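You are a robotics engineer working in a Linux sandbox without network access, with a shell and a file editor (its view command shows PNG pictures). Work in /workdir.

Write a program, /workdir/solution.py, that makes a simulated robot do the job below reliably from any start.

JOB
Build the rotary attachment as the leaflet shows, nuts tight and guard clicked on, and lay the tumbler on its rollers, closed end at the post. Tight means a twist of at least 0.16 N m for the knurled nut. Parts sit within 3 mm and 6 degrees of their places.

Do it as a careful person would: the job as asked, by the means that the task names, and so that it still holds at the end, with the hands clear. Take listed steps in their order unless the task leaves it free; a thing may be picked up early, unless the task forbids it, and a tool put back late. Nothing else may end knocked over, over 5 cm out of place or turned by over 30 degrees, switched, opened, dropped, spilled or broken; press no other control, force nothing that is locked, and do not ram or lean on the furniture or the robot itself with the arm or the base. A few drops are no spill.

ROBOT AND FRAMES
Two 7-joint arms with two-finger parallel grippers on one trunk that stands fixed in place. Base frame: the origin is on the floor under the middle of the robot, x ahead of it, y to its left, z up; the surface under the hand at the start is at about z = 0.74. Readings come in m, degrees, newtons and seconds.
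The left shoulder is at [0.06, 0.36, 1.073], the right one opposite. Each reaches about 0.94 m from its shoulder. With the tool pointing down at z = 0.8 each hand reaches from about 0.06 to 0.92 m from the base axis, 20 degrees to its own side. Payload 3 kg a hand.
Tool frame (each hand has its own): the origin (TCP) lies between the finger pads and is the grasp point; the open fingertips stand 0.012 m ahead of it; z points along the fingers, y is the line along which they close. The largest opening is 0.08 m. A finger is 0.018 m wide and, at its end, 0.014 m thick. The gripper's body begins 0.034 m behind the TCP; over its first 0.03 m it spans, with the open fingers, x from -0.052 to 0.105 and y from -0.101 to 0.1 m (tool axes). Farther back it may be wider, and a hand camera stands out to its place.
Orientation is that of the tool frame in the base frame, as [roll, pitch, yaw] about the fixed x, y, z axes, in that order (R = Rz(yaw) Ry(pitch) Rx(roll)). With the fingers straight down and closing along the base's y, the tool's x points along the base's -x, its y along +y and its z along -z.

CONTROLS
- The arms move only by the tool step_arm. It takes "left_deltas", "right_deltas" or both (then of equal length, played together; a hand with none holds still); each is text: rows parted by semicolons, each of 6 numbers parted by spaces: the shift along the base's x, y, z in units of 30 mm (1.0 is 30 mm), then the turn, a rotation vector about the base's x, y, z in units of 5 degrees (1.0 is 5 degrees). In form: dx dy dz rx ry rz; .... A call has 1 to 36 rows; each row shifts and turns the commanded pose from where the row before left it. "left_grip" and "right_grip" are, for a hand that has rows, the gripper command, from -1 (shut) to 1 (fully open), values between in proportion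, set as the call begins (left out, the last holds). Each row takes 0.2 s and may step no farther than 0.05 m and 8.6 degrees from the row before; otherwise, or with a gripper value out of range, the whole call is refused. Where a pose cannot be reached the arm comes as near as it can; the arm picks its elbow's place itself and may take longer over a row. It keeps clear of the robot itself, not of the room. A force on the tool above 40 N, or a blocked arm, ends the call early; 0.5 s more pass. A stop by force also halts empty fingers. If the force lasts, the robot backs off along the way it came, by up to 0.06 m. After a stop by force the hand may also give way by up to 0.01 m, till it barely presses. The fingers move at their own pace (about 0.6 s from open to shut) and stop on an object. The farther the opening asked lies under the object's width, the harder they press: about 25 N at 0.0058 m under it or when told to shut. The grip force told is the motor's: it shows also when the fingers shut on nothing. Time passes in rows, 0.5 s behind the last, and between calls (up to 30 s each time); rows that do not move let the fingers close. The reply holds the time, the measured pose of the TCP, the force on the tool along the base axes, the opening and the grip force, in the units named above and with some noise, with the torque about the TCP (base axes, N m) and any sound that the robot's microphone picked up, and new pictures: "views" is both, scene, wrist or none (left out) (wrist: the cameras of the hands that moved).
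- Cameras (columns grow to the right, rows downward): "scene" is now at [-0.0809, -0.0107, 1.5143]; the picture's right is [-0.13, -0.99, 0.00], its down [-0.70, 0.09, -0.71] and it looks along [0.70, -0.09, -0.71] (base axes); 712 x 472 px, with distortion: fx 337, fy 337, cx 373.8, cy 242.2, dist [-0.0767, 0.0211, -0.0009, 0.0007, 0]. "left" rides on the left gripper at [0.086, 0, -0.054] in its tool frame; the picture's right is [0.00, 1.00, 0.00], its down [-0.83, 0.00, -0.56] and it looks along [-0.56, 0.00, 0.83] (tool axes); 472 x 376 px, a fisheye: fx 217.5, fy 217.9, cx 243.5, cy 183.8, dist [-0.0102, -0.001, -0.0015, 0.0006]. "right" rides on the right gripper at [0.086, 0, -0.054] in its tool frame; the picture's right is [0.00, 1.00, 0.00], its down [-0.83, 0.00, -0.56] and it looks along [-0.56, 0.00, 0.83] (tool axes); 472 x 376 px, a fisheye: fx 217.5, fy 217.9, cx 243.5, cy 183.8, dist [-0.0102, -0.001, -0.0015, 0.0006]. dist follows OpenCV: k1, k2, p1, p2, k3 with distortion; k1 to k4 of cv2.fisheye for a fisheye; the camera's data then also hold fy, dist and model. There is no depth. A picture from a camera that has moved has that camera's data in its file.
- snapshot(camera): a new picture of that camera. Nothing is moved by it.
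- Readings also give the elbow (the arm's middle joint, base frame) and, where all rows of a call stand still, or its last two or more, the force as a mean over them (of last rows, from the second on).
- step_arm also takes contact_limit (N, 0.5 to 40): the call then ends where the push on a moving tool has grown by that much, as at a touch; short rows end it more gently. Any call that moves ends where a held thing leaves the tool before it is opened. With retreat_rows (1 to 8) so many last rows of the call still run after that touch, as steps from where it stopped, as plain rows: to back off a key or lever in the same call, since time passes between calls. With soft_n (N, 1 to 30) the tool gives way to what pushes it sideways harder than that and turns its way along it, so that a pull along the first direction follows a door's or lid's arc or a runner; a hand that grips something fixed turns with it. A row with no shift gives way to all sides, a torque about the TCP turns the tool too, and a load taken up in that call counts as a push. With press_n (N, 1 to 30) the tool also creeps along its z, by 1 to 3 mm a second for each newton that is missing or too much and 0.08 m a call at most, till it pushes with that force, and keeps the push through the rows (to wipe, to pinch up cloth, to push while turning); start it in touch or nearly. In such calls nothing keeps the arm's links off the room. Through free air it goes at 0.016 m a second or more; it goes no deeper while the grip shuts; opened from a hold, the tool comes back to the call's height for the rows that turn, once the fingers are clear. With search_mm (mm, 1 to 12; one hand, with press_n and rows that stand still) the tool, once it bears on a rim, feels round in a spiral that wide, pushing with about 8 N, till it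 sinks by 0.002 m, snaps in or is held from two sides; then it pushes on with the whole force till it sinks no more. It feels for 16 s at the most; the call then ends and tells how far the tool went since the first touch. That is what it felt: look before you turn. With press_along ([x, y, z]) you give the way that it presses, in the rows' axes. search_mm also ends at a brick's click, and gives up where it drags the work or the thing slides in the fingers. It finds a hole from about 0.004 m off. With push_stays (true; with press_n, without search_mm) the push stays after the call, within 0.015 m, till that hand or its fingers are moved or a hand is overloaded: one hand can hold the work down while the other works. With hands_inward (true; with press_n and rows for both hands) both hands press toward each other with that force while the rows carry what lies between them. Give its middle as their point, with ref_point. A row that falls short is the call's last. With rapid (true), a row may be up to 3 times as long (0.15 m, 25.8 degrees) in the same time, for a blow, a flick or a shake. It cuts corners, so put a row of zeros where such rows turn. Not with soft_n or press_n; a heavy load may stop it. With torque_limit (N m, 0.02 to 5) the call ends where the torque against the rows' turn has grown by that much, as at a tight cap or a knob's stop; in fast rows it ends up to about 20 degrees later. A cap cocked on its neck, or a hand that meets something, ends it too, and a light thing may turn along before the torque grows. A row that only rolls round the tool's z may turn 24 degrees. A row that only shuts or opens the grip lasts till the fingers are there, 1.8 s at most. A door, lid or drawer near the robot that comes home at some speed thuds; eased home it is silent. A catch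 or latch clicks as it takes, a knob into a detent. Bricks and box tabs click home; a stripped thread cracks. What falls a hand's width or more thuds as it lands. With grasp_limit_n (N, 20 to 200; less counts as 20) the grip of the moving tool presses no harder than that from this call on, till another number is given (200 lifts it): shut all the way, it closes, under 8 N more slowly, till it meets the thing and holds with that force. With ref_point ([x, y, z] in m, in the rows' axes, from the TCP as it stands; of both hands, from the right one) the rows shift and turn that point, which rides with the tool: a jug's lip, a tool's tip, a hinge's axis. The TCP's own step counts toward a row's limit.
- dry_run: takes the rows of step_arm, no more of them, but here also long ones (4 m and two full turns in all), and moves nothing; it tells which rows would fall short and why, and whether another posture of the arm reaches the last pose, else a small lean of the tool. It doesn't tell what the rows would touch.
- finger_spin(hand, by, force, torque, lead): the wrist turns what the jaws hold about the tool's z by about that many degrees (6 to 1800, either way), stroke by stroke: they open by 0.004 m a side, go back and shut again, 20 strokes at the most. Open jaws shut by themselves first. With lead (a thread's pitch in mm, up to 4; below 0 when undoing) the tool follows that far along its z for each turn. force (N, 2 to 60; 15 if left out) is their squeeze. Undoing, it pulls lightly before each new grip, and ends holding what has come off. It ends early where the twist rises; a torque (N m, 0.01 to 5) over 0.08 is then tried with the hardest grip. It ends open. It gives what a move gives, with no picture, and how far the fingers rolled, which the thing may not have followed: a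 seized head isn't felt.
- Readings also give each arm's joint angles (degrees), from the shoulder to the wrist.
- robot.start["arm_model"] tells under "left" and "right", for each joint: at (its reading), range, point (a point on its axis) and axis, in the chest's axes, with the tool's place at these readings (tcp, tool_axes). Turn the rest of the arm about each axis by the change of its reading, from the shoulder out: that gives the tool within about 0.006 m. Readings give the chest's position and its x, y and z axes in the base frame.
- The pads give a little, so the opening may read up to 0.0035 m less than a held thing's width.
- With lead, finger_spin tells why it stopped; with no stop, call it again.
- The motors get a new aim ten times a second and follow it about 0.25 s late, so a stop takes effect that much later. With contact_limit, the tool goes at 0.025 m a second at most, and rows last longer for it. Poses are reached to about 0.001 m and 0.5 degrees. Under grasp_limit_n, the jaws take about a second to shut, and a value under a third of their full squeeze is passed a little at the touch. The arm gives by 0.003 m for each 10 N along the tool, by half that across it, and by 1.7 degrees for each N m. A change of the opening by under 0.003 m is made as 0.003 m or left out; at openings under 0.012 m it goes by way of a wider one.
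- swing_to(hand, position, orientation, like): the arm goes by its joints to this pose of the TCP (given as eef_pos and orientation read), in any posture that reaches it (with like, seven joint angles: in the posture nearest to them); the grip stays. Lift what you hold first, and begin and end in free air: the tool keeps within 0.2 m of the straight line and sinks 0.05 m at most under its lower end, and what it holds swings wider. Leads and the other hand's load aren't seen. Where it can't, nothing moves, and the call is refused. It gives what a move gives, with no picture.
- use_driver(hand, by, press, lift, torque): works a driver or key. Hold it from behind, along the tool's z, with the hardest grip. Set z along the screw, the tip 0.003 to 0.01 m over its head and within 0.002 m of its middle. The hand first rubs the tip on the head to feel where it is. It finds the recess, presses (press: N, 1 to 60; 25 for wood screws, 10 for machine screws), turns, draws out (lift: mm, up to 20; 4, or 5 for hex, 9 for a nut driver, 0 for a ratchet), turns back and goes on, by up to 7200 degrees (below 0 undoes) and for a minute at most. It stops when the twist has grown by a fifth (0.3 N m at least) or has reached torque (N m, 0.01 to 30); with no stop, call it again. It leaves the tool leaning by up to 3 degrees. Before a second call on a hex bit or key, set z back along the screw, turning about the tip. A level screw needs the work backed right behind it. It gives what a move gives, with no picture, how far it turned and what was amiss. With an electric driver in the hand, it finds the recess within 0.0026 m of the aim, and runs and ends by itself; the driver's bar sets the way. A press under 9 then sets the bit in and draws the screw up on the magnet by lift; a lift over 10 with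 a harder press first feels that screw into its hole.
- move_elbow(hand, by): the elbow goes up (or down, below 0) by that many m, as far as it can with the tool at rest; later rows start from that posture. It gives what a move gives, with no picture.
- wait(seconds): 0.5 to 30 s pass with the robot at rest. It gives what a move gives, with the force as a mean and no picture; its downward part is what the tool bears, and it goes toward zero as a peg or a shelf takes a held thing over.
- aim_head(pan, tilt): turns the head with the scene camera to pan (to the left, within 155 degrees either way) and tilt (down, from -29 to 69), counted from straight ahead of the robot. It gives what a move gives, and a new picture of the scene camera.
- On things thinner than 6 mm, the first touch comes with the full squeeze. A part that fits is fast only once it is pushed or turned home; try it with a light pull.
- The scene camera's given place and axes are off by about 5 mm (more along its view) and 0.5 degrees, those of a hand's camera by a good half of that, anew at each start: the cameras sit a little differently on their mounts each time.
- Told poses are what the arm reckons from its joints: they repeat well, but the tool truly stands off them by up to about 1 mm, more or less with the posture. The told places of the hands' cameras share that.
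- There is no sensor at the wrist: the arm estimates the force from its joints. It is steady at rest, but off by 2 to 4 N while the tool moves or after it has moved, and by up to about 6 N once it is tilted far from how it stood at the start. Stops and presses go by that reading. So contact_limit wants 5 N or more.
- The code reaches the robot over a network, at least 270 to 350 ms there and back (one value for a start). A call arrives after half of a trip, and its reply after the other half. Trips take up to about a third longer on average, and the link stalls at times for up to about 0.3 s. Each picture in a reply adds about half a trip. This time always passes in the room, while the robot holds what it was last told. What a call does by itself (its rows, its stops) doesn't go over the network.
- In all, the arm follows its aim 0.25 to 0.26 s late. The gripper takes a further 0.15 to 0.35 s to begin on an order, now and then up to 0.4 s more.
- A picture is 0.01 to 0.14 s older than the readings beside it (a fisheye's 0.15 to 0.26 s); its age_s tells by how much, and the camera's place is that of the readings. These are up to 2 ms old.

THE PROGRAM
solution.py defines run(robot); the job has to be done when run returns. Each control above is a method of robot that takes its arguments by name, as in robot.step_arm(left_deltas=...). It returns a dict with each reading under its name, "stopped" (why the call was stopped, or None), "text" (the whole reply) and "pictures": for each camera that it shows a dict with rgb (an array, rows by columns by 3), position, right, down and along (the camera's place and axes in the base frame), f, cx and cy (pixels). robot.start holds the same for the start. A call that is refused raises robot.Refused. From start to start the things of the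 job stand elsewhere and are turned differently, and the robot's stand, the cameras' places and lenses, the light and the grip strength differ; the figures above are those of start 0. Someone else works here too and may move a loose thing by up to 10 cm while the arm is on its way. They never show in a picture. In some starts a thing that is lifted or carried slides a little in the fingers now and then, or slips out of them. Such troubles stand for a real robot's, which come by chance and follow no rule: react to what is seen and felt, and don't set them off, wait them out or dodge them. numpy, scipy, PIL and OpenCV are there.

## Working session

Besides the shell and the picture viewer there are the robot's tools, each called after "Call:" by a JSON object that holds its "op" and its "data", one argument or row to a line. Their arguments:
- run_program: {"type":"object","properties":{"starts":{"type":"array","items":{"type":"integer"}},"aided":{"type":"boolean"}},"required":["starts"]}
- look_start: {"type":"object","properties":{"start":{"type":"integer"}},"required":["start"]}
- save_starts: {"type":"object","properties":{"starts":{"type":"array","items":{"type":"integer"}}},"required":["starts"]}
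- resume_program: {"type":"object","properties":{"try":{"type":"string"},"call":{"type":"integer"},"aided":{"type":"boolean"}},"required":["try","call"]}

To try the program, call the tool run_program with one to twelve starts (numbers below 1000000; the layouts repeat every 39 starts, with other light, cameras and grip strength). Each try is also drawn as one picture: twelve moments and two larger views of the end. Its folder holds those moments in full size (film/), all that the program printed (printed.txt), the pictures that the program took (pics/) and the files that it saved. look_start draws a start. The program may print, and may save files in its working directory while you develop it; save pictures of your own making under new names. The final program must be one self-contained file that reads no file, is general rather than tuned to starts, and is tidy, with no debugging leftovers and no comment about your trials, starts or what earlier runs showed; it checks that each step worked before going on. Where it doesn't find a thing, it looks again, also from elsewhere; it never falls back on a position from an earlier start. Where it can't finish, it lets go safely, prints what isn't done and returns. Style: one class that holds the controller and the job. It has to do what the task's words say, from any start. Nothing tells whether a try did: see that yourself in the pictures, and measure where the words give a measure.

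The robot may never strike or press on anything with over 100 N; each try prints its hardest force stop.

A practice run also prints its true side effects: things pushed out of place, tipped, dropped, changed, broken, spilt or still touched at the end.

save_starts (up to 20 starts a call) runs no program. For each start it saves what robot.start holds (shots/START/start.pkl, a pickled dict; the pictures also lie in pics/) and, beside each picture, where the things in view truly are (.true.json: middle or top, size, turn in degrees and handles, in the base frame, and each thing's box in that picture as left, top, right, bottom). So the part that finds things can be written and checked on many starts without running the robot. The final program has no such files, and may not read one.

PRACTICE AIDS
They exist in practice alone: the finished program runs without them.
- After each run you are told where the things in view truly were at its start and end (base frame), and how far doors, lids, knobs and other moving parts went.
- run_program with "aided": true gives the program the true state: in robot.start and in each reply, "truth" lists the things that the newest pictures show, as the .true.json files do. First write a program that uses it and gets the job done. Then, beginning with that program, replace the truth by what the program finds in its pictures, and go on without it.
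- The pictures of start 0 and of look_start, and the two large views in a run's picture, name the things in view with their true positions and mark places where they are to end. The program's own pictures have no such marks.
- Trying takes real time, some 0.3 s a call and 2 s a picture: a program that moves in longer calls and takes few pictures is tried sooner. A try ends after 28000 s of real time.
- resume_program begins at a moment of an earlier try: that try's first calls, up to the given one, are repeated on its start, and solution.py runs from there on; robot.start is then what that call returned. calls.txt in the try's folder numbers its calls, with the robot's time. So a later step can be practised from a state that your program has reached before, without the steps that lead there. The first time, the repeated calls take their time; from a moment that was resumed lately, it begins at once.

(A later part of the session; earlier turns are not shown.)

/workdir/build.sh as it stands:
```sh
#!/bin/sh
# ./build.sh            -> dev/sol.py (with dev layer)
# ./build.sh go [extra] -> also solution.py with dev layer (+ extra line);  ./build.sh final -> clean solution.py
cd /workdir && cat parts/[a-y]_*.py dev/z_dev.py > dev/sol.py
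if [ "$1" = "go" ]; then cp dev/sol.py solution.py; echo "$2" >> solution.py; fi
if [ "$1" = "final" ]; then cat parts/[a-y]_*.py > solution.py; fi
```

```bash
cd /workdir && cat parts/c_vision.py
```

```text
# ------------------------------------------------------------------------------------------ vision

# Mean and spread of log(red / green), log(blue / green) and log brightness, against the hand's grey.
COLOURS = {
    'blue': ((-0.30, 0.54, -0.25), (0.14, 0.20, 0.7)), 'brass': ((0.31, -0.40, -0.15), (0.14, 0.19, 0.9)),
    'red': ((1.0, 0.06, -0.2), (0.45, 0.16, 0.7)), 'yellow': ((0.16, -1.0, 0.0), (0.14, 0.42, 0.7)),
    'green': ((-0.72, -0.40, -0.35), (0.32, 0.22, 0.7)), 'black': ((0.02, 0.01, -1.3), (0.14, 0.14, 0.7)),
    'dark': ((0.2, -0.1, -1.6), (0.7, 0.5, 0.7)), 'white': ((0.005, -0.04, 0.55), (0.06, 0.065, 0.6)),
    'steel': ((-0.02, 0.03, 0.15), (0.08, 0.14, 0.6)), 'mirror': ((-0.07, 0.07, -0.15), (0.1, 0.12, 0.45)),
    'pale': ((0.035, -0.05, 0.25), (0.08, 0.085, 0.8)),
    'table': ((-0.11, 0.085, 0.3), (0.06, 0.065, 0.7)), 'bench': ((-0.34, -0.15, 0.2), (0.1, 0.08, 0.7)),
}
RESTING = (20 * MM, 20 * MM, 0.05 * MM, 0.0005, 0.0005, 0.4)
ASKEW = (20 * MM, 20 * MM, 4 * MM, 0.3, 0.3, 0.4)
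AS_TAKEN = (2 * MM, 0.2 * MM, 0.15 * MM, 0.001, 0.001, 0.002)
SLID = (2 * MM, 0.2 * MM, 3 * MM, 0.001, 0.001, 0.002)
SWUNG = (2 * MM, 0.2 * MM, 3 * MM, 0.002, 0.1, 0.002)
MOUNTING = (4 * MM, 4 * MM, 5 * MM, 0.008, 0.008, 0.008)
ARM_ERROR = (0.6 * MM, 0.6 * MM, 0.6 * MM, 0.0015, 0.0015, 0.0015)
NEAR_SPANS = (12, 8, 5, 3, 1.5)
PAD_BACK, PAD_TIP, PAD_THICK = -8, 9, 10
PAD_CENTRE = 3 * MM
CONVINCING, CERTAIN = 0.5, 0.6


def lens_of(picture):
    return Record(f=np.array([picture['f'], picture['fy']]), centre=np.array([picture['cx'], picture['cy']]),
                  k=np.array(picture['dist'], float))


def bend(lens, off_axis):
    """The fisheye's ratio of the radius in the picture to the angle from its axis."""
    a2, k = np.minimum(off_axis * off_axis, 2.5), lens.k
    return 1 + a2 * (k[0] + a2 * (k[1] + a2 * (k[2] + a2 * k[3])))


def camera_of(picture, tool):
    """A hand camera: its place on the tool as told, and the error of that, which calibration finds."""
    u, _, v = np.linalg.svd(np.array([picture['right'], picture['down'], picture['along']], float).T)
    return Record(mount=inverse(tool) @ frame(picture['position'], u @ v), error=np.eye(4))


def eye_of(view):
    return view.tool @ view.camera.mount @ view.camera.error


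def project(view, points):
    eye = eye_of(view)
    q = (points - eye[:3, 3]) @ eye[:3, :3]
    r = np.hypot(q[..., 0], q[..., 1]) + 1e-12
    off_axis = np.arctan2(r, q[..., 2])
    return q[..., :2] * (off_axis * bend(view.lens, off_axis) / r)[..., None] * view.lens.f + view.lens.centre


def rays_of(view, pixels):
    flat = (pixels - view.lens.centre) / view.lens.f
    radius = np.linalg.norm(flat, axis=-1, keepdims=True) + 1e-12
    off_axis = radius
    for _ in range(3):
        off_axis = radius / bend(view.lens, off_axis)
    return np.concatenate([flat / radius * np.sin(off_axis), np.cos(off_axis)], -1) @ eye_of(view)[:3, :3].T


def sample(image, pixels):
    """Bilinear values of an image at pixel positions of any shape; zero outside it."""
    flat = np.asarray(pixels, np.float32).reshape(-1, 2)
    size = len(flat)
    flat = np.concatenate([flat, np.zeros((256 - size % 256, 2), np.float32)]).reshape(-1, 256, 2)
    values = cv2.remap(image, flat, None, cv2.INTER_LINEAR, borderMode=cv2.BORDER_CONSTANT)
    return values.reshape((-1,) + image.shape[2:])[:size].reshape(np.shape(pixels)[:-1] + image.shape[2:])


def view_of(picture, camera, tool, opening):
    """A hand camera's picture made ready for use. Its lowest rows show the hand, which gives the grey."""
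    rgb = np.asarray(picture['rgb'], np.float32)
    height, width = rgb.shape[:2]
    lens = lens_of(picture)
    grey = np.median(rgb[-30:-5, width // 3:2 * width // 3].reshape(-1, 3), 0)
    even = cv2.GaussianBlur(rgb / np.maximum(grey, 5), (0, 0), 0.7)
    logs = np.log(even + 0.1)
    tone = np.stack([logs[..., 0] - logs[..., 1], logs[..., 2] - logs[..., 1], np.log(even.mean(2) + 0.1)])
    inside = cv2.erode((cv2.medianBlur(rgb.max(2), 5) > 0.08 * grey.mean()).astype(np.uint8), np.ones((3, 3)))
    field = np.zeros((height, width), np.uint8)
    cv2.fillConvexPoly(field, cv2.convexHull(cv2.findNonZero(inside)), 1)
    field = cv2.erode(field, np.ones((11, 11)), borderValue=0)
    field[int(lens.centre[1] + 0.60 * lens.f[1]):] = 0
    return Record(lens=lens, camera=camera, tool=tool, error=np.eye(4), opening=opening,
                  shade=np.sqrt(even), tone=tone, field=field.astype(np.float32), likeness={}, floor=None)


def likeness(view, stuff):
    """How much each pixel looks like a stuff, from 0 to 1. Polished steel shows the table from the side and is pale from above."""
    if stuff not in view.likeness:
        mean, spread = (np.array(v, np.float32)[:, None, None] for v in COLOURS[stuff])
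        far = (((view.tone - mean) / spread) ** 2).sum(0)
        view.likeness[stuff] = np.maximum(1 / (1 + (far / 1.8) ** 3), likeness(view, 'pale') if stuff == 'mirror' else 0)
    return view.likeness[stuff]


def covered(view, placed, margin):
    """The pixels that (shape, pose) pairs cover, widened by some pixels."""
    mask = np.zeros(view.field.shape, np.uint8)
    for shape, pose in placed:
        for solid in shape:
            pixels = project(view, carry(pose, skin([solid], max(solid.half.max() / 4, 3 * MM))))
            pixels = pixels[np.linalg.norm(pixels - view.lens.centre, axis=1) < 1.6 * view.lens.f[0]]
            if len(pixels) > 2:
                cv2.fillConvexPoly(mask, cv2.convexHull(np.round(pixels).astype(np.int32)), 1)
    return cv2.dilate(mask, np.ones((2 * margin + 1,) * 2)).astype(np.float32)


def open_field(view):
    """The pixels that show the room and not the hand."""
    return view.field * (1 - covered(view, [(fingers(view.opening, 2), view.tool)], 3))


def unclaimed(view, known):
    """The pixels that show neither the hand nor a known thing, save those on which others may lie."""
    return open_field(view) * (1 - covered(view, [(t.kind.shape, t.pose) for t in known if t.kind not in (BASE, TRAY, CRADLE)], 1))


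def outline(view, thing, others):
    """The edges of a thing that a view should show: points, pixels, normals and the stuff on both sides."""
    eye, pose = eye_of(view)[:3, 3], thing.pose
    pixel = np.linalg.norm(middle(thing) - eye) / view.lens.f[0]
    points, tangents = creases(thing.kind.shape, carry(inverse(pose), eye), 2.2 * pixel)
    points, tangents = carry(pose, points), tangents @ pose[:3, :3].T
    pixels = project(view, points)
    keep = sample(view.field, pixels) > 0.99
    if keep.sum() < 8:
        return None
    points, tangents, pixels = points[keep], tangents[keep], pixels[keep]
    runs = (project(view, points + 0.1 * pixel * tangents) - pixels) * 10
    normals = unit(runs)[:, ::-1] * [-1, 1]
    placed = [(thing.kind.shape, pose), (fingers(view.opening, 1.5), view.tool)]
    solids = gather(placed + [(other.kind.shape, other.pose) for other in others if other is not thing])
    index, distance, face = cast(solids, eye, rays_of(view, np.vstack([pixels - 0.1 * normals, pixels + 0.1 * normals])))
    stuff = np.where(index >= 0, solids.stuff[index], 'table').reshape(2, -1)
    owner = np.where(index >= 0, solids.owner[index], -1).reshape(2, -1)
    distance, face = distance.reshape(2, -1), face.reshape(2, -1, 3)
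    near = distance.argmin(0), np.arange(len(points))
    grazing = np.abs((face[near] * unit(points - eye)).sum(1)) < 0.3
    keep = np.abs(distance[near] - np.linalg.norm(points - eye, axis=1)) < np.where(grazing, 12 * MM, 1.5 * MM)
    keep &= (owner == 0).any(0)
    keep &= (stuff[0] != stuff[1]) | ((face[0] * face[1]).sum(1) < 0.7) | (np.ptp(distance, axis=0) > 3 * MM)
    keep &= (owner[near] != 1) & ~((stuff == 'hand').any(0) & (stuff == 'black').any(0))
    if keep.sum() < 8:
        return None
    stuff[stuff == 'hand'] = 'black'
    contrast = np.where(stuff[0] == stuff[1], 0.3, np.where(np.isin(stuff, ('mirror', 'table')).all(0), 0.2, 1))
    weights = np.minimum(1, np.linalg.norm(runs, axis=1)) * contrast
    return Record(points=points[keep], pixels=pixels[keep], normals=normals[keep], stuff=stuff[:, keep],
                  own=(owner == 0)[:, keep], weights=weights[keep])


def edge_offsets(view, edges, span):
    """How far along its normal each expected edge lies in the picture, and how well it fits there."""
    steps = np.arange(-math.ceil(span) - 2, math.ceil(span) + 2.1, 0.5)
    lines = edges.pixels[:, None] + steps[:, None] * edges.normals[:, None]
    shade = sample(view.shade, lines)
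    slope = np.linalg.norm(shade[:, 5:-3] - shade[:, 3:-5], axis=2)
    drop = np.zeros((2,) + slope.shape, np.float32)
    inner = np.zeros_like(drop)
    for stuff in np.unique(edges.stuff):
        like = sample(likeness(view, stuff), lines)
        for side, (here, there) in enumerate(((like[:, :-8], like[:, 8:]), (like[:, 8:], like[:, :-8]))):
            rows = edges.stuff[side] == stuff
            drop[side, rows], inner[side, rows] = (here - there)[rows], here[rows]
    border = edges.stuff[0] != edges.stuff[1]
    own = (inner * edges.own[..., None]).max(0)
    colour = np.where(border[:, None], (0.3 + 0.7 * np.clip(1.5 * drop.max(0), 0, 1)) * (0.3 + 0.7 * own), 0.6 * inner.min(0))
    steps = steps[4:-4]
    crest = (slope >= np.roll(slope, 1, 1)) & (slope >= np.roll(slope, -1, 1))
    crest[:, [0, -1]] = False
    merit = crest * colour * slope / (slope + 0.025)
    best = (merit * (0.4 + slope) * np.exp(-0.5 * (steps / span) ** 2)).argmax(1).clip(1, len(steps) - 2)
    rows = np.arange(len(best))
    a, b, c = (slope[rows, best + i] for i in (-1, 0, 1))
    return steps[best] + 0.25 * np.clip((a - c) / np.minimum(a - 2 * b + c, -1e-6), -1, 1), merit[rows, best]


def pad_edges(view):
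    """The outer edges of the finger pads, which tie a camera to its tool."""
    back, tip, thick, half = PAD_BACK, PAD_TIP, PAD_THICK, 8.8
    lines = np.array([[(-half, thick, back), (half, thick, back)], [(half, thick, back), (half, thick, tip)],
                      [(half, thick, tip), (half, 1, tip)]]) * MM + view.opening / 2 * Y
    lines = carry(view.tool, np.vstack([lines, lines[:, ::-1] * [1, -1, 1]]))
    runs = np.repeat(lines[:, 1] - lines[:, 0], 8, 0)
    points = np.repeat(lines[:, 0], 8, 0) + np.tile(np.linspace(0.15, 0.85, 8), 6)[:, None] * runs
    pixels = project(view, points)
    normals = unit(project(view, points + 0.01 * runs) - pixels)[:, ::-1] * [-1, 1]
    return Record(points=points, pixels=pixels, normals=normals, stuff=np.repeat([['black'], ['table']], 48, 1),
                  own=np.repeat([[True], [False]], 48, 1), weights=np.ones(48))


def nudge(step):
    return frame(step[:3], cv2.Rodrigues(step[3:])[0])


def fit(things, views, others, spreads, spans=(6, 4, 2.5, 1.5), axes=np.eye(3), cameras=()):
    """Moves things until their edges lie on the pictures'; given cameras move on their mounts, and the arms a little.

    Each thing is held to its first pose by six spreads (shifts and turns along the given axes).
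    Afterwards it has a quality from 0 to 1 and the number of edge points that were in view.
    """
    bodies = [*things, *cameras, *(views if cameras else ())]
    slots = {id(body): slice(6 * i, 6 * i + 6) for i, body in enumerate(bodies)}
    spreads = list(spreads) + [MOUNTING] * len(cameras)
    stiffness = 1 / np.concatenate(spreads + [ARM_ERROR] * (len(bodies) - len(spreads))) ** 2
    drift = np.zeros(len(stiffness))
    for body in bodies[len(things):]:
        drift[slots[id(body)]] = np.r_[body.error[:3, 3], rotvec(body.error[:3, :3])]
    for span in spans:
        rows = []
        for thing, view in itertools.product(things + [None] * bool(cameras), views):
            edges = outline(view, thing, others) if thing else pad_edges(view)
            if edges is None:
                continue
            offset, merit = edge_offsets(view, edges, span)
            nudged = project(view, edges.points + 1e-5 * np.eye(3)[:, None]) - edges.pixels
            pull = (nudged * edges.normals).sum(2).T / 1e-5
            movers = [(thing, frame(middle(thing), axes), 1), (view, view.tool, -1)] if thing else []
            table = np.zeros((len(offset), len(drift)))
            for body, origin, sign in movers + [(view.camera, eye_of(view), -1)]:
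                if id(body) in slots:
                    lever = np.cross(edges.points - origin[:3, 3], pull)
                    table[:, slots[id(body)]] = sign * np.hstack([pull @ origin[:3, :3], lever @ origin[:3, :3]])
            rows.append((table, offset, merit, edges.weights, np.full(len(offset), id(thing))))
        if not rows:
            for thing in things:
                thing.quality, thing.support = 0, 0
            return
        table, offset, merit, share, owner = map(np.concatenate, zip(*rows))
        step = np.zeros(len(drift))
        for width in (span, span / 2, span / 3):
            weight = share * merit / (1 + ((offset - table @ step) / width) ** 2) / max(1, span / 2) ** 2
            normal = table.T @ (table * weight[:, None]) + np.diag(stiffness)
            step = np.linalg.solve(normal, table.T @ (weight * offset) - stiffness * drift)
        drift += step
        match = np.minimum(1, merit / 0.4) * np.exp(-0.5 * ((offset - table @ step) / 1.1) ** 2)
        for thing in things:
            origin, mine = frame(middle(thing), axes), owner == id(thing)
            thing.pose = origin @ nudge(step[slots[id(thing)]]) @ inverse(origin) @ thing.pose
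            thing.support = share[mine].sum()
            thing.quality = (share * match)[mine].sum() / (thing.support + 6)
        for body in bodies[len(things):]:
            body.error = body.error @ nudge(step[slots[id(body)]])
        for view in views if cameras else ():
            view.tool = view.tool @ nudge(step[slots[id(view)]])


def dangle(pose, axes, pads, view):
    """How far the post has swung (degrees) and slid (m) in the pads, by its foot and the rim of its cap: its flanks hardly tell."""
    ways = np.array(list(itertools.product(np.arange(-20, 20.1, 0.25), np.arange(-8, 15, 0.5) * MM)))
    poses = np.array([shifted(turned(pose, rot(axes[:, 1], turn), pads), -down * axes[:, 2]) for turn, down in ways])
    facing = unit(carry(inverse(pose), eye_of(view)[:3, 3]) * [1, 1, 0])

    def steps(picture, heights, gap):
        points = np.array([[[6.8 * rot(Z, side) @ facing + (height + end) * Z for end in (-gap, gap)] for side in (-40, 0, 40)]
                           for height in heights])
        values = sample(picture, project(view, spread_over(poses, points.reshape(-1, 3) * MM)))
        return np.diff(values.reshape(len(poses), len(heights), 3, 2, -1), axis=3)[:, :, :, 0]

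    cap = steps(np.clip(-view.tone[0], -0.1, 0.6), [76.4], 1).mean((1, 2, 3))
    jumps = np.linalg.norm(steps(view.shade, (0, 7, 11, 15, 19), 2), axis=-1).mean(2)
    foot = np.maximum(0, jumps[:, 0] - jumps[:, 1:].max(1))
    return ways[np.argmax(4 * cap + foot / (foot + 0.1) - 0.1 * np.log1p(np.abs(ways[:, 0]) ** 2 / 9))]


def pinched(thing, taken, view, others):
    """The best fit of a held thing, which may have slid down or swung between the pads since it was taken in a given pose."""
    axes, pads, best = view.tool[:3, :3] @ thing.axes, carry(view.tool, PAD_CENTRE * Z), Record(merit=-1)
    downs, swinging = (0, 6 * MM, 12 * MM), 0.13 if thing.kind.radius > 0.04 else 0.25
    ways = [(AS_TAKEN, 0, 0, 0)] + [(SLID, 0.07, 0, down) for down in downs]
    ways += [(SWUNG, swinging, turn, down) for turn in (0, 12, -12, 25, -25) for down in downs]
    if thing.kind is POST:
        ways = [(np.array(AS_TAKEN) / 50, 0, *dangle(view.tool @ taken, axes, pads, view))]
    kind = Record(shape=thing.kind.shape, middle=carry(inverse(taken), PAD_CENTRE * Z))
    for spreads, doubt, turn, down in ways:
        pose = shifted(turned(view.tool @ taken, rot(axes[:, 1], turn), pads), -down * axes[:, 2])
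        guess = Record(kind=kind, taken=taken, pose=pose)
        fit([guess], [view], others, [spreads], NEAR_SPANS, axes)
        across, _, up = (middle(guess) - pads) @ axes / MM
        guess.merit = guess.quality - doubt - np.clip(0.02 * (abs(across) - 2), 0, 0.1) - np.clip(0.04 * (up - 1.5), 0, 0.1)
        best = max(best, guess, key=lambda option: option.merit)
        if best.merit > 0.68 and spreads is SWUNG:
            break
    return best


def outdoes(views, thing, rival, others):
    """Whether a look-alike pose beats the expected one: by its edges, on average and in sum, and by its colours."""
    gain = (thing.quality - 0.3) * thing.support - (rival.quality - 0.3) * rival.support
    if thing.quality < rival.quality + 0.04 or gain < 0.03 * max(thing.support, rival.support):
        return False
    placed, total, count = [(t.kind.shape, t.pose) for t in (thing, rival, *others)], 0, 20
    for view in views:
        pixels = 2.0 * np.argwhere((covered(view, placed[:2], 0) * open_field(view))[::2, ::2])[:, ::-1]
        stuffs = []
        for solids in (gather([own] + placed[2:]) for own in placed[:2]):
            index = cast(solids, eye_of(view)[:3, 3], rays_of(view, pixels))[0]
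            stuffs.append(np.where(index >= 0, solids.stuff[index], 'table'))
        differ = stuffs[0] != stuffs[1]
        count += differ.sum()
        total += sum(side * sample(likeness(view, stuff), pixels[differ & (shown == stuff)]).sum()
                     for side, shown in zip(SIDES, stuffs) for stuff in set(shown[differ]))
    return total > 0.2 * count


def clearest(things):
    return max(things, key=lambda thing: thing.quality)


def scan(kind, up, views, known, area, table_top=None):
    """Yields likely poses, best first, of a thing that rests with the given axis up inside ((x0, x1), (y0, y1))."""
    cell = 2 * MM if kind.radius < 0.1 else 3 * MM
    model = resting(kind, up, 0, (0, 0, 0)) if kind.sign is kind.shape else np.eye(4)
    half = int((kind.radius if kind.radius < 0.2 else 0.22) / cell) + 5
    ticks = np.arange(-half, half + 1) * cell
    heights, stuffs = from_above(kind.sign, model, ticks, ticks)
    shown = [stuff for stuff in kind.stuffs if (stuffs == stuff).sum() > 0.13 * (heights > 0).sum()] or [stuffs[half, half]]
    floor = np.stack(np.meshgrid(np.arange(*area[0], cell), np.arange(*area[1], cell), [TABLE], indexing='ij'), -1)[:, :, 0]
    for flat in known:
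        if flat.kind in (BASE, TRAY):
            slab = flat.kind.sign[0]
            floor[gap([slab], carry(inverse(flat.pose), floor) + slab.pose[2, 3] * Z) < 0, 2] += slab.pose[2, 3] + slab.half[2]
    free = [unclaimed(view, known) for view in views]
    layers = []
    for stuff in shown:
        core = (stuffs == stuff).astype(np.float32)
        rim = widened(core, 4) - widened(core, 1)
        levels = [np.median(heights[core > 0]) - 2 * MM]
        if all(solid.stuff in (stuff, 'dark') for solid in kind.sign):
            depths = from_above(kind.sign, frame(turn=rot(X, 180)) @ model, ticks, -ticks)[0]
            levels.append(2 * MM - np.median(depths[core > 0]))
        grid = floor + np.array(levels)[:, None, None, None] * Z
        votes, weights = np.full(floor.shape[:2], 0.0), np.full(floor.shape[:2], 0.05)
        for view, field in zip(views, free):
            pixels = project(view, grid)
            weight = sample(field, pixels).min(0) * (0.25 / np.linalg.norm(grid[0] - eye_of(view)[:3, 3], axis=2)) ** 2
            votes += weight * sample(likeness(view, 'pale' if stuff == 'mirror' else stuff), pixels).min(0)
            weights += weight
        layers.append((((votes / weights) ** 2).astype(np.float32), core / core.sum() - 0.9 * rim / rim.sum()))
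    steps = 1 if kind.round and abs(up[2]) > 0.9 else int(np.clip(kind.radius / (1.2 * MM), 16, 90))
    best, yaws = np.full(floor.shape[:2], -1, np.float32), np.zeros(floor.shape[:2])
    for yaw in np.arange(steps) * 360 / steps:
        warp = cv2.getRotationMatrix2D((half, half), yaw, 1)
        score, *more = (cv2.filter2D(evidence, -1, cv2.warpAffine(pattern, warp, pattern.shape), borderType=cv2.BORDER_CONSTANT)
                        for evidence, pattern in layers)
        score = score * np.prod([0.3 + 0.7 * np.clip(other, 0, 1) for other in more], 0)
        yaws[score > best] = yaw
        best = np.maximum(best, score)
    if table_top is not None:
        best[~under(table_top, floor)] = -1
    lowest = max(0.06, 0.3 * best.max())
    while best.max() > lowest:
        i, j = np.unravel_index(best.argmax(), best.shape)
        pose = frame(floor[i, j], rot(Z, yaws[i, j])) @ model
        yield pose
        corners = (carry(pose, skin(kind.sign, 8 * MM))[:, 1::-1] - floor[0, 0, 1::-1]) / cell
        cv2.fillConvexPoly(best, cv2.convexHull(np.round(corners).astype(np.int32)), -1)
        cv2.circle(best, (int(j), int(i)), int(0.016 / cell), -1, -1)


def surprise(view, known, stuffs, table_top):
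    """Two pictures: the distance to the known scene, and for each stuff and for any of them, whether it is there (1) or not (-1).

    Where the known scene has that colour itself, or may have any, the pixel tells nothing (0).
    """
    eye, solids = eye_of(view)[:3, 3], gather([(thing.kind.shape, thing.pose) for thing in known])
    pixels = 2.0 * np.moveaxis(np.indices(view.field[::2, ::2].shape)[::-1], 0, -1)
    rays = rays_of(view, pixels)
    index, distance, _ = (layer.reshape(rays.shape[:2] + layer.shape[1:]) for layer in cast(solids, eye, rays.reshape(-1, 3)))
    floor = eye + rays * ((eye[2] - TABLE) / np.maximum(-rays[..., 2:], 1e-3))
    shown = np.where(index >= 0, solids.stuff[index], 'table')
    expected = np.max([(shown == stuff) * likeness(view, stuff)[::2, ::2] for stuff in np.unique(shown)], 0)
    printed = np.array([thing.kind is LEAFLET for thing in known])[solids.owner[index]]
    expected[np.where(index >= 0, printed, ~under(table_top, floor))] = 1
    likes = [likeness(view, 'pale' if stuff in ('mirror', 'white') else stuff) for stuff in stuffs]
    distance, expected = (cv2.resize(np.float32(layer), view.field.shape[::-1], interpolation=cv2.INTER_NEAREST) for layer in (distance, expected))
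    return distance, np.stack([2 * like / (like + expected + 0.15) - 1 for like in (*likes, np.max(likes, 0))], -1)


def coloured_space(grid, stuffs, views, known, table_top):
    """For each point of a grid, from -1 to 1: whether the views show an unknown thing of each stuff there, and of any of them."""
    votes, weights = np.zeros(grid.shape[:3] + (len(stuffs) + 1,), np.float32), np.full(grid.shape[:3], 0.7, np.float32)
    for view in views:
        depth, signs = surprise(view, known, stuffs, table_top)
        pixels, distance = project(view, grid), np.linalg.norm(grid - eye_of(view)[:3, 3], axis=-1)
        weight = sample(open_field(view), pixels) * (distance < sample(depth, pixels)) * np.minimum(2, (0.25 / distance) ** 2)
        votes += weight[..., None] * sample(signs, pixels)
        weights += weight
    votes /= weights[..., None]
    votes[~under(table_top, grid) | (grid[..., 2] < TABLE)] = -1
    return votes


def tumbled(kind, views, known, area, desk, table_top, chance):
    """Yields likely poses of a thing that lies any old how: those in which it best fills the space that has its colours."""
    stuffs, cell = sorted({solid.stuff for solid in kind.shape} - {'dark'}), 4 * MM
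    grid = np.stack(np.meshgrid(*(np.arange(*span, cell) for span in (*area, (TABLE - 2 * MM, TABLE + 0.13))), indexing='ij'), -1)
    votes = coloured_space(grid, stuffs, views, known, table_top)
    inner = [(point, stuffs.index(solid.stuff)) for solid in kind.shape if solid.half.min() > 0.5 * MM
             for point in skin([Record(**{**vars(solid), 'half': solid.half - np.minimum(0.3 * solid.half, 3 * MM)})], 3 * MM)]
    points, layers = (np.array(column) for column in zip(*(inner[i] for i in chance.choice(len(inner), 90))))
    points -= kind.middle
    telling = votes[..., -1] + votes[..., -1 if kind is TUMBLER else stuffs.index(kind.stuffs[0])]
    seeds = ndimage.gaussian_filter(np.maximum(telling, 0), np.clip(kind.radius / 0.02, 1, 2)) * (0.3 + 0.7 * under(desk, grid))
    while seeds.max() > 0.08:
        seed, turns = grid.reshape(-1, 3)[seeds.argmax()], Rotation.random(5000, chance).as_matrix()
        places = seed - np.einsum('nij,nj->ni', turns, chance.choice(points, len(turns)))
        for wobble in np.geomspace(1, 0.1, 9):
            cells = np.round((points @ turns.transpose(0, 2, 1) + places[:, None] - grid[0, 0, 0]) / cell).astype(int)
            cells = tuple(np.moveaxis(np.clip(cells, 0, np.array(seeds.shape) - 1), -1, 0))
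            best = np.argsort(-(votes[(*cells, layers)] + votes[(*cells, -1)]).sum(1))[:40].repeat(40)
            pose = frame(places[best[0]] - turns[best[0]] @ kind.middle, turns[best[0]])
            steps = wobble * chance.normal(size=(len(best), 6)) * chance.random((len(best), 1))
            turns, places = Rotation.from_rotvec(0.5 * steps[:, :3]).as_matrix() @ turns[best], places[best] + 0.012 * steps[:, 3:]
        yield pose
        seeds[np.linalg.norm(grid - seed, axis=-1) < kind.radius + 0.03] *= 0.55


def best_coloured(kind, guess, views, known, turns, shifts):
    """Poses near a guess, after one of some turns and one of some shifts each: first those whose surfaces have their colours."""
    inside = kind.core + 0.85 * (kind.skin[::len(kind.skin) // 90] - kind.core)
    fields, found = [unclaimed(view, known) for view in views], []
    for turn in turns:
        pose, tallies = turned(guess, turn, carry(guess, kind.core)), {}
        solids = gather([(kind.shape, pose)])
        for view, field in zip(views, fields):
            eye = eye_of(view)[:3, 3]
            rays = unit(carry(pose, inside) - eye)
            index, distance, _ = cast(solids, eye, rays)
            for stuff in set(solids.stuff[index[index >= 0]]) - {'dark'}:
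                points = (eye + rays * distance[:, None])[(index >= 0) & (solids.stuff[index] == stuff)]
                pixels = project(view, points + shifts[:, None])
                weight = sample(field, pixels) * (0.25 / distance.min()) ** 2
                hits = weight * sample(likeness(view, stuff), pixels)
                tallies[stuff] = tallies.get(stuff, 0) + np.array([hits.sum(1), weight.sum(1)])
        score = np.prod([0.1 + hits / (count + 2) for hits, count in tallies.values()], 0) ** (1 / len(tallies))
        found.append((score.max(), shifted(pose, shifts[score.argmax()])))
    return [pose for _, pose in sorted(found, key=lambda option: -option[0])]


def lattice(*reaches):
    """Shifts 4 mm apart, up to so many millimetres either way along each axis."""
    return np.array(list(itertools.product(*(range(-reach, reach + 1, 4) for reach in reaches)))) * MM
```

```bash
cd /workdir && cat dev/ev9.py; cat dev/x_drop.py; cat dev/z_dev.py; cat dev/tr.sh; ls /tmp/*.pkl
```

```text
from ev import *
import ev8,ev6
E=[]
for c in ev8.C:
    if c.t.kind is POST and c.u['tilt']==0:
        t=thing_of(POST,c.t.pose); locate(t,[c.v],c.o,NEAR_SPANS); f=unit((eye_of(c.v)[:3,3]-middle(t))*[1,1,0]); E.append([(carry(t.pose,.048*Z)-c.u['centre'])@f*1e3,t.quality])
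E=np.array(E); print('hover toward camera %.2f sd %.2f; q min %.2f mean %.2f'%(E[:,0].mean(),E[:,0].std(),E[:,1].min(),E[:,1].mean()))
out=[]
for c in ev6.C:
    t=c.t; ax=c.v.tool[:3,:3]@t.axes; taken=shifted(t.taken,t.axes[:,0]*1.5*MM); t0=time.time()
    g=pinched(t,taken,c.v,c.o); turn,down=dangle(c.v.tool@taken,ax,carry(c.v.tool,PAD_CENTRE*Z),c.v)
    foot=(g.pose[:3,3]-(np.array(c.u['centre'])-.048*Z))@ax*1e3
    out.append('%s t%d: %5.1f d%4.1f q%.2f tilt%4.1f foot%5.1f'%(c.r[-3:],c.u['tilt'],turn,down*1e3,g.quality,angle(g.pose[:3,2],Z),foot[0]))
for i in range(0,len(out),3): print(' | '.join(out[i:i+3]))
print(time.time()-t0)
# practice drops (dev only)
ODDS = {'bearing block': .1, 'motor': .4, 'roller': .3, 'keeper bar': .3, 'knurled nut': .3, 'gear guard': .55, 'stop post': .4, 'tumbler': .25}
_path_to = Dev.path_to
def _dropping(self, hand, goal, opening):
    path = _path_to(self, hand, goal, opening); t = self.held
    D = globals().setdefault('_D', Record(rng=np.random.default_rng(int(abs(self.robot.start['right_eef_pos'][0]) * 1e4 + self.robot.start['pictures']['left']['cx'] * 100)), done=set()))
    if t and len(path) > 12 and t.kind.name not in D.done and D.rng.random() < ODDS[t.kind.name]:
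        D.done.add(t.kind.name); k = int(len(path) * D.rng.uniform(.12, .8))
        self.play(hand, path[:k]); self.held = None
        self.play(hand, path[k:k + 4], min(.08, self.opening(hand) + .012))
        t.pose = self.tool(hand) @ t.in_hand; self.dropped = t
        raise RuntimeError(f'DROP {t.kind.name} {k}/{len(path)} slipped out')
    return path
Dev.path_to = _dropping
_drag = Dev.tow
def _tow(self, t):
    w = _drag(self, t); self.log('tow %s %s' % (t.kind.name, (w.hand, np.round(w.shift * 1e3), round(float(lean_of(w.tool)))) if np.isfinite(w.cost) else None)); return w
Dev.tow = _tow


# ---- development layer (not part of the final file)
import pickle, io, os, time, traceback, zlib
KINDS = {k.name: k for k in (BASE, TRAY, LEAFLET, CRADLE) + ORDER}
TRUE = {'rotary base': BASE, 'bearing block': BLOCK, 'stepper motor': MOTOR, 'drive roller': ROLLER, 'keeper bar': BAR,
        'knurled nut': NUT, 'gear guard': GUARD, 'stop post': POST, 'steel tumbler': TUMBLER}
class _P(pickle.Pickler):
    def persistent_id(self, o):
        if isinstance(o, Record) and getattr(o, 'name', None) in KINDS: return o.name
class _U(pickle.Unpickler):
    def persistent_load(self, n): return KINDS[n]
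def _dumps(o):
    f = io.BytesIO(); _P(f).dump(o); return f.getvalue()
def read_log(folder):
    out = []
    with open(folder + '/log.pkl', 'rb') as f:
        while True:
            try: out.append(pickle.load(f))
            except Exception: return out
def reply_of(entry):
    r = dict(entry['reply']); r['pictures'] = {k: {**p, 'rgb': cv2.imdecode(p['rgb'], 1)} for k, p in (r.get('pictures') or {}).items()}; return r
def restore(b, log, n):
    """state as it was when call n had just been asked for"""
    es = [e for e in log if e['n'] <= n]
    vars(b).update(_U(io.BytesIO(es[-1]['state'])).load())
    maps = [e['maps'] for e in es if e['maps']]
    if maps: m = pickle.loads(zlib.decompress(maps[-1])); b.strangers, b.table_top, b.desk = m[0], m[1], m[-1]
    for t in b.things: vars(t).setdefault('sure',False)
    if b.held and not hasattr(b.held, 'taken'): b.held.taken = b.held.in_hand
class Tap:
    def __init__(s, robot): s.r = robot; s.start = robot.start; s.Refused = robot.Refused; s.n = 0; s.sig = None; s.f = open('log.pkl', 'wb'); s.truth = {}
    def write(s, name, kw, reply):
        b = s.b; saved = [(t, vars(t).pop('relief', None)) for t in b.things + [b.held] * bool(b.held)]
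        state = _dumps({k: v for k, v in vars(b).items() if k not in ('robot', 'reply', 'strangers', 'table_top', 'desk')})
        for t, r in saved:
            if r is not None: t.relief = r
        sig = None if b.strangers is None else float(b.strangers.sum(dtype=np.float64))
        maps = zlib.compress(pickle.dumps((b.strangers, b.table_top, b.desk)), 1) if sig != s.sig else None; s.sig = sig
        r = dict(reply); r['pictures'] = {k: {**p, 'rgb': cv2.imencode('.png', np.asarray(p['rgb']))[1]} for k, p in (r.get('pictures') or {}).items()}
        stack = '>'.join(f.name for f in traceback.extract_stack() if f.name in vars(RotaryBuilder) and f.name not in ('build', 'play', 'work', 'persist'))
        pickle.dump(dict(n=s.n, name=name, kw=kw, reply=r, state=state, maps=maps, stack=stack), s.f); s.f.flush()
    def __getattr__(s, name):
        def call(**kw):
            reply = getattr(s.r, name)(**kw); s.n += 1; s.write(name, kw, reply)
            if reply.get('stopped') and 'press_n' not in kw and 'contact_limit' not in kw: s.b.log(f'STOP {reply["stopped"]}')
            return reply
        return call
def true_error(reply, thing):
    T = reply.get('truth') or []; T = T['things'] if isinstance(T, dict) else T
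    c = [(middle(thing) - t['centre'], t) for t in T if TRUE.get(t['name']) is thing.kind]
    if not c: return ''
    d, t = min(c, key=lambda e: np.linalg.norm(e[0]))
    yaw = math.degrees(math.atan2(thing.pose[1, 0], thing.pose[0, 0]))
    return 'err %s yaw %.1f/%s tilt %.1f/%s' % (np.round(d / MM, 1), yaw, t['yaw'], angle(thing.pose[:3, 2], Z), t['tilt'])
class Dev(RotaryBuilder):
    def log(self, text):
        with open('trace.txt', 'a') as f: f.write(f'{self.robot.n:4d} {self.reply["clock"]:6.1f} {text}\n')
    def note(self, text):
        self.log('* %s' % text)
        if isinstance(text, ValueError): self.log(traceback.format_exc())
        if not str(text).endswith((': done','above its place')) and not str(text).startswith('press'): print(f'{self.robot.n} {str(text)[:110]}')
    def tell(self, tag, t): self.log('  %s %s q%.2f %s %s' % (tag, t.kind.name, getattr(t, 'quality', -1), np.round(middle(t) / MM).astype(int), true_error(self.reply, t)))
    def map_table(self, views):
        super().map_table(views)
        for t in self.things:
            if t.kind is not CRADLE: self.tell('map', t)
    def recognise(self, thing, views):
        was = thing.pose; ok = super().recognise(thing, views); d, a = mismatch(thing.kind, was, thing.pose)
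        self.tell('see%d(%s moved %.1f %.0f)' % (len(views), ok, d / MM, a), thing); return ok
    def sight_held(self, view):
        was = self.held.in_hand
        try: super().sight_held(view)
        finally: self.tell('held(slid %s %.1f)' % (np.round((carry(self.held.in_hand, self.held.kind.middle) - carry(was, self.held.kind.middle)) / MM, 1), mismatch(self.held.kind, was, self.held.in_hand)[1]), self.held)
    def sight_base(self, views, **k):
        was = self.base.pose; ok = super().sight_base(views, **k); self.tell('base(%s moved %s %.2f)' % (ok, np.round((self.base.pose - was)[:2, 3] / MM, 1), mismatch(BASE, was, self.base.pose)[1]), self.base); return ok
    def sits(self, thing, seat, views, within):
        ok = super().sits(thing, seat, views, within); self.tell('sits(%s off %.1f)' % (ok, thing.off / MM), thing); return ok
    def take(self, leg):
        self.log('take %s %s %s cost %.1f leans %s tight %d' % (leg.thing.kind.name, leg.hand, 'rough' if leg.rough else 'hop' if leg.stops else 'final', leg.cost, [round(angle(t[:3, 2], -Z)) for t in leg.tools if t is not None], leg.ground.slack))
        return super().take(leg)
def run(robot):
    tap = Tap(robot); b = tap.b = Dev(tap); tap.write('start', {}, robot.start)
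    if RESUME:
        restore(b, read_log('/workdir/runs/' + RESUME[0]), RESUME[1] + 1); tap.n = RESUME[1]
        for c in b.cameras.values(): vars(c).setdefault('mount', frame((0.086,0,-0.054),np.array([[0,1,0],[-0.8267,0,-0.5626],[-0.5626,0,0.8267]]).T))
    try: ENTRY(b)
    except Exception:
        b.log(traceback.format_exc()); print(traceback.format_exc()[-150:])
    print('end', tap.n, 'calls', b.reply['clock'], 's; cpu %.0f' % time.process_time())
ENTRY = lambda b: b.work()
RESUME = None
#!/bin/sh
# compact trace: tr.sh RUN [from] [to]
awk -v a=${2:-0} -v z=${3:-9999} '$1+0>=a && $1+0<=z || $1+0==0' /workdir/runs/$1/trace.txt | grep -v '^ *File\|^   *[~^a-z]\|^$\| map \|: done' | sed 's/bearing //; s/keeper //; s/knurled //; s/gear //; s/stop post/post/; s/ tilt / t /; s/  */ /g; s/\[ /[/g' | cut -c1-150
/tmp/ev3_new.pkl
/tmp/ev3_old.pkl
/tmp/hovers.pkl
/tmp/posts.pkl
/tmp/sv_016_start0.pkl
/tmp/sv_016_start2.pkl
/tmp/sv_016_start4.pkl
/tmp/sv_016_start5.pkl
/tmp/sv_018_start1.pkl
/tmp/sv_018_start15.pkl
/tmp/sv_018_start16.pkl
/tmp/sv_018_start37.pkl
/tmp/sv_018_start7.pkl
/tmp/sv_018_start8.pkl
/tmp/sv_019_start42.pkl
/tmp/sv_019_start45.pkl
/tmp/sv_019_start46.pkl
/tmp/sv_019_start47.pkl
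/tmp/sv_019_start53.pkl
/tmp/sv_019_start54.pkl
/tmp/sv_019_start61.pkl
/tmp/sv_019_start66.pkl
/tmp/sv_019_start67.pkl
/tmp/sv_019_start73.pkl
/tmp/sv_019_start76.pkl
/tmp/sv_019_start77.pkl
/tmp/tw0.pkl
/tmp/tw1.pkl
```

```bash
cd /workdir && ./build.sh && cd dev && export OMP_NUM_THREADS=1 && timeout 500 python ev9.py; cat ev8.py; cat ev6.py | head -30
```

```text
hover toward camera 0.99 sd 1.21; q min 0.41 mean 0.78
rt1 t0:   0.8 d-0.5 q0.60 tilt 0.7 foot -0.8 | t16 t1:  -0.2 d-0.5 q0.58 tilt 0.4 foot  0.1 | 100 t0:   1.0 d-0.5 q0.72 tilt 0.8 foot -1.3
100 t0:   0.8 d-0.5 q0.66 tilt 0.5 foot -1.6 | 105 t2:  -0.2 d 0.0 q0.54 tilt 0.1 foot -0.4 | 105 t2:  -0.5 d 0.0 q0.47 tilt 0.2 foot -0.2
106 t0:   0.5 d-1.0 q0.63 tilt 0.4 foot -0.7 | 106 t0:   0.8 d-1.0 q0.61 tilt 0.6 foot -0.7 | 112 t0:   0.5 d-0.5 q0.63 tilt 0.4 foot -1.2
112 t0:   0.5 d-0.5 q0.49 tilt 0.6 foot -0.8 | 115 t0:   0.2 d-0.5 q0.66 tilt 0.2 foot -1.0 | 115 t0:   0.5 d-0.5 q0.58 tilt 0.5 foot -1.3
t81 t0:   0.5 d-1.0 q0.65 tilt 0.6 foot -1.1 | t81 t0:   0.2 d-1.0 q0.57 tilt 0.4 foot -0.5 | t85 t0:   0.5 d 0.0 q0.67 tilt 0.7 foot -1.7
t85 t0:   0.5 d 0.0 q0.70 tilt 0.7 foot -1.9 | t86 t2:  -0.5 d 0.5 q0.60 tilt 0.5 foot  0.1 | t86 t2:  -0.5 d 0.5 q0.56 tilt 0.5 foot  0.2
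t92 t0:   0.5 d 0.0 q0.60 tilt 0.5 foot -1.4 | t92 t0:   0.5 d 0.0 q0.52 tilt 0.6 foot -1.3 | t93 t0:   1.0 d 0.0 q0.56 tilt 1.0 foot -1.4
t93 t0:   0.5 d 0.0 q0.49 tilt 0.6 foot -1.0 | 120 t0:   0.8 d-0.5 q0.64 tilt 0.7 foot -2.0 | 120 t0:   0.8 d-0.5 q0.62 tilt 0.7 foot -1.9
124 t0:   0.2 d-0.5 q0.61 tilt 0.3 foot -1.2 | 124 t0:   0.2 d-0.5 q0.56 tilt 0.3 foot -1.6 | 125 t1:   0.8 d-1.0 q0.60 tilt 0.8 foot -0.8
125 t0:   0.8 d-1.0 q0.56 tilt 0.8 foot -0.1 | 131 t1:   2.0 d-3.0 q0.54 tilt 2.1 foot  0.3 | 131 t12:   2.0 d-3.0 q0.47 tilt 9.4 foot  9.4
132 t0:   0.8 d 0.0 q0.69 tilt 0.7 foot -1.3 | 132 t0:   0.5 d 0.0 q0.59 tilt 0.7 foot -1.2 | 142 t0:   1.0 d-0.5 q0.68 tilt 1.0 foot -1.7
142 t0:   0.8 d-0.5 q0.67 tilt 0.8 foot -0.7 | 149 t0:   0.8 d-1.5 q0.66 tilt 0.9 foot -1.8 | 149 t0:   0.5 d-1.5 q0.56 tilt 0.6 foot -0.8
154 t1:   0.8 d-1.0 q0.48 tilt 1.0 foot -0.1 | 154 t0:   0.8 d-1.0 q0.40 tilt 0.6 foot -0.1 | 154 t0:   0.2 d-1.5 q0.37 tilt 0.1 foot  0.2
154 t1:   0.2 d-0.5 q0.67 tilt 0.3 foot -1.4 | 154 t1:   0.2 d-0.5 q0.62 tilt 0.3 foot -1.6 | 155 t0:   0.8 d 0.0 q0.63 tilt 0.9 foot -1.7
155 t0:   0.8 d 0.0 q0.59 tilt 0.9 foot -1.6 | 160 t0:   0.8 d-0.5 q0.67 tilt 1.1 foot -1.6 | 160 t0:   0.8 d-0.5 q0.65 tilt 0.6 foot -1.0
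161 t1:   1.2 d-0.5 q0.58 tilt 1.6 foot -2.3 | 161 t0:   1.0 d-0.5 q0.50 tilt 0.9 foot -1.3 | 162 t1:   0.2 d-0.5 q0.50 tilt 0.2 foot -0.8
162 t1:   0.5 d-1.0 q0.49 tilt 0.5 foot -1.9 | 163 t0:   1.5 d-1.5 q0.68 tilt 1.6 foot -0.9 | 163 t1:   1.5 d-1.5 q0.60 tilt 0.3 foot  0.9
164 t0:   0.5 d 0.0 q0.61 tilt 0.2 foot -0.8 | 164 t0:   0.5 d 0.0 q0.61 tilt 0.5 foot -1.5 | 165 t6:  -5.0 d-1.5 q0.58 tilt 4.8 foot  2.9
165 t6:  -5.0 d-1.5 q0.50 tilt 4.8 foot  2.8 | 166 t0:   1.0 d-1.0 q0.63 tilt 1.2 foot -2.3 | 166 t0:   1.0 d-1.0 q0.55 tilt 1.2 foot -2.1
169 t0:   1.0 d-0.5 q0.53 tilt 1.1 foot -0.6 | 169 t0:   1.0 d-0.5 q0.46 tilt 1.0 foot -0.9 | 170 t0:   2.5 d 1.0 q0.43 tilt 2.3 foot  0.7
170 t0:   2.0 d 1.0 q0.48 tilt 1.9 foot  0.8 | 170 t0:   1.0 d 1.0 q0.41 tilt 1.1 foot -0.4 | 170 t0:   1.0 d 1.0 q0.39 tilt 1.1 foot -0.7
171 t0:   1.2 d 0.0 q0.62 tilt 1.3 foot -0.5 | 171 t0:   1.2 d-0.5 q0.56 tilt 1.3 foot -1.5
0.2639474868774414
from ev import *
import sol
C=sol._U(open('/tmp/hovers.pkl','rb')).load()
def edges_report(cases,pose_of,classify):
    acc={}
    for c in cases:
        t=Record(kind=c.t.kind,pose=pose_of(c)); e=outline(c.v,t,c.o)
        if e is None: continue
        off,m=edge_offsets(c.v,e,4); eye=eye_of(c.v)[:3,3]; L=carry(inverse(t.pose),e.points)*1e3; f=unit(carry(inverse(t.pose),eye)*[1,1,0])
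        mm=np.linalg.norm(e.points-eye,axis=1)/217*1e3
        out=np.where(e.own[0]&~e.own[1],1,np.where(e.own[1]&~e.own[0],-1,0))
        up=np.sign(((project(c.v,e.points+.001*t.pose[:3,2])-e.pixels)*e.normals).sum(1))
        loc={}
        for i in np.nonzero(m>.25)[0]:
            k=classify(L[i],L[i]@f); loc.setdefault(k,[]).append(off[i]*mm[i]*(out[i] if k.startswith('side') else up[i]))
        for k,v in loc.items():
            if len(v)>2: acc.setdefault(k,[]).append(np.mean(v) if k.startswith('side') else np.median(v))
    for k,v in sorted(acc.items()): print('  %-12s n%d mean %.2f sd %.2f mm'%(k,len(v),np.mean(v),np.std(v)))
def cls(p,toward):
    z=p[2]
    if z>95: return 'top near' if toward>3 else 'top far' if toward<-3 else 'x'
    if abs(z-78)<.1: return 'border' if toward>3 else 'x'
    if z<1.7: return 'bottom' if toward>3 else 'x'
    return 'side cap' if z>78 else 'side'
if __name__=='__main__':
    P=[c for c in C if c.t.kind is POST and c.u['tilt']==0]; print(len(P),'z',[int(c.u['centre'][2]*1e3) for c in P],P[0].u.get('size'))
    edges_report(P,lambda c:frame(np.array(c.u['centre'])-[0,0,.048]),cls)
    import ev6; H=[c for c in ev6.C if c.u['tilt']==0]; print('held',len(H))
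    edges_report(H,lambda c:frame(np.array(c.u['centre'])-[0,0,.048]),cls)
from ev import *
import sol
C=sol._U(open('/tmp/posts.pkl','rb')).load()
if __name__=='__main__':
    ims=[]; E=[]
    for c in C:
        raw=c.v.tool@c.t.taken; d=(carry(raw,POST.middle)-c.u['centre'])@c.v.tool[:3,:3]@c.t.axes*1e3; E.append(d)
        true=frame(np.array(c.u['centre'])-POST.middle); eye=eye_of(c.v)[:3,3]; f=unit((eye-true[:3,3])*[1,1,0]); s=np.cross(Z,f)
        g=true[:3,3]+(np.arange(105,-30,-.5)[:,None,None]*Z+np.arange(-14,14,.5)[None,:,None]*s-7*f)*MM
        im=sample(np.ascontiguousarray(c.v.rgb).astype(np.float32),project(c.v,g)); im=(255*(im/255)**.7).clip(0,255).astype(np.uint8)
        cv2.line(im,(0,207),(6,207),(255,0,0)); cv2.line(im,(50,207),(56,207),(255,0,0)); cv2.putText(im,c.r[-3:],(0,10),0,.35,(255,255,0)); cv2.putText(im,str(c.u['tilt']),(0,262),0,.35,(255,255,0)); ims.append(im)
    E=np.array(E); print('raw across',np.round(E[:,0],1)); print('raw up',np.round(E[:,2],1))
    ims+=[ims[0]*0]*(-len(ims)%26)
    cv2.imwrite('m.png',np.vstack([np.hstack(ims[i:i+26]) for i in range(0,len(ims),26)])[...,::-1])
```

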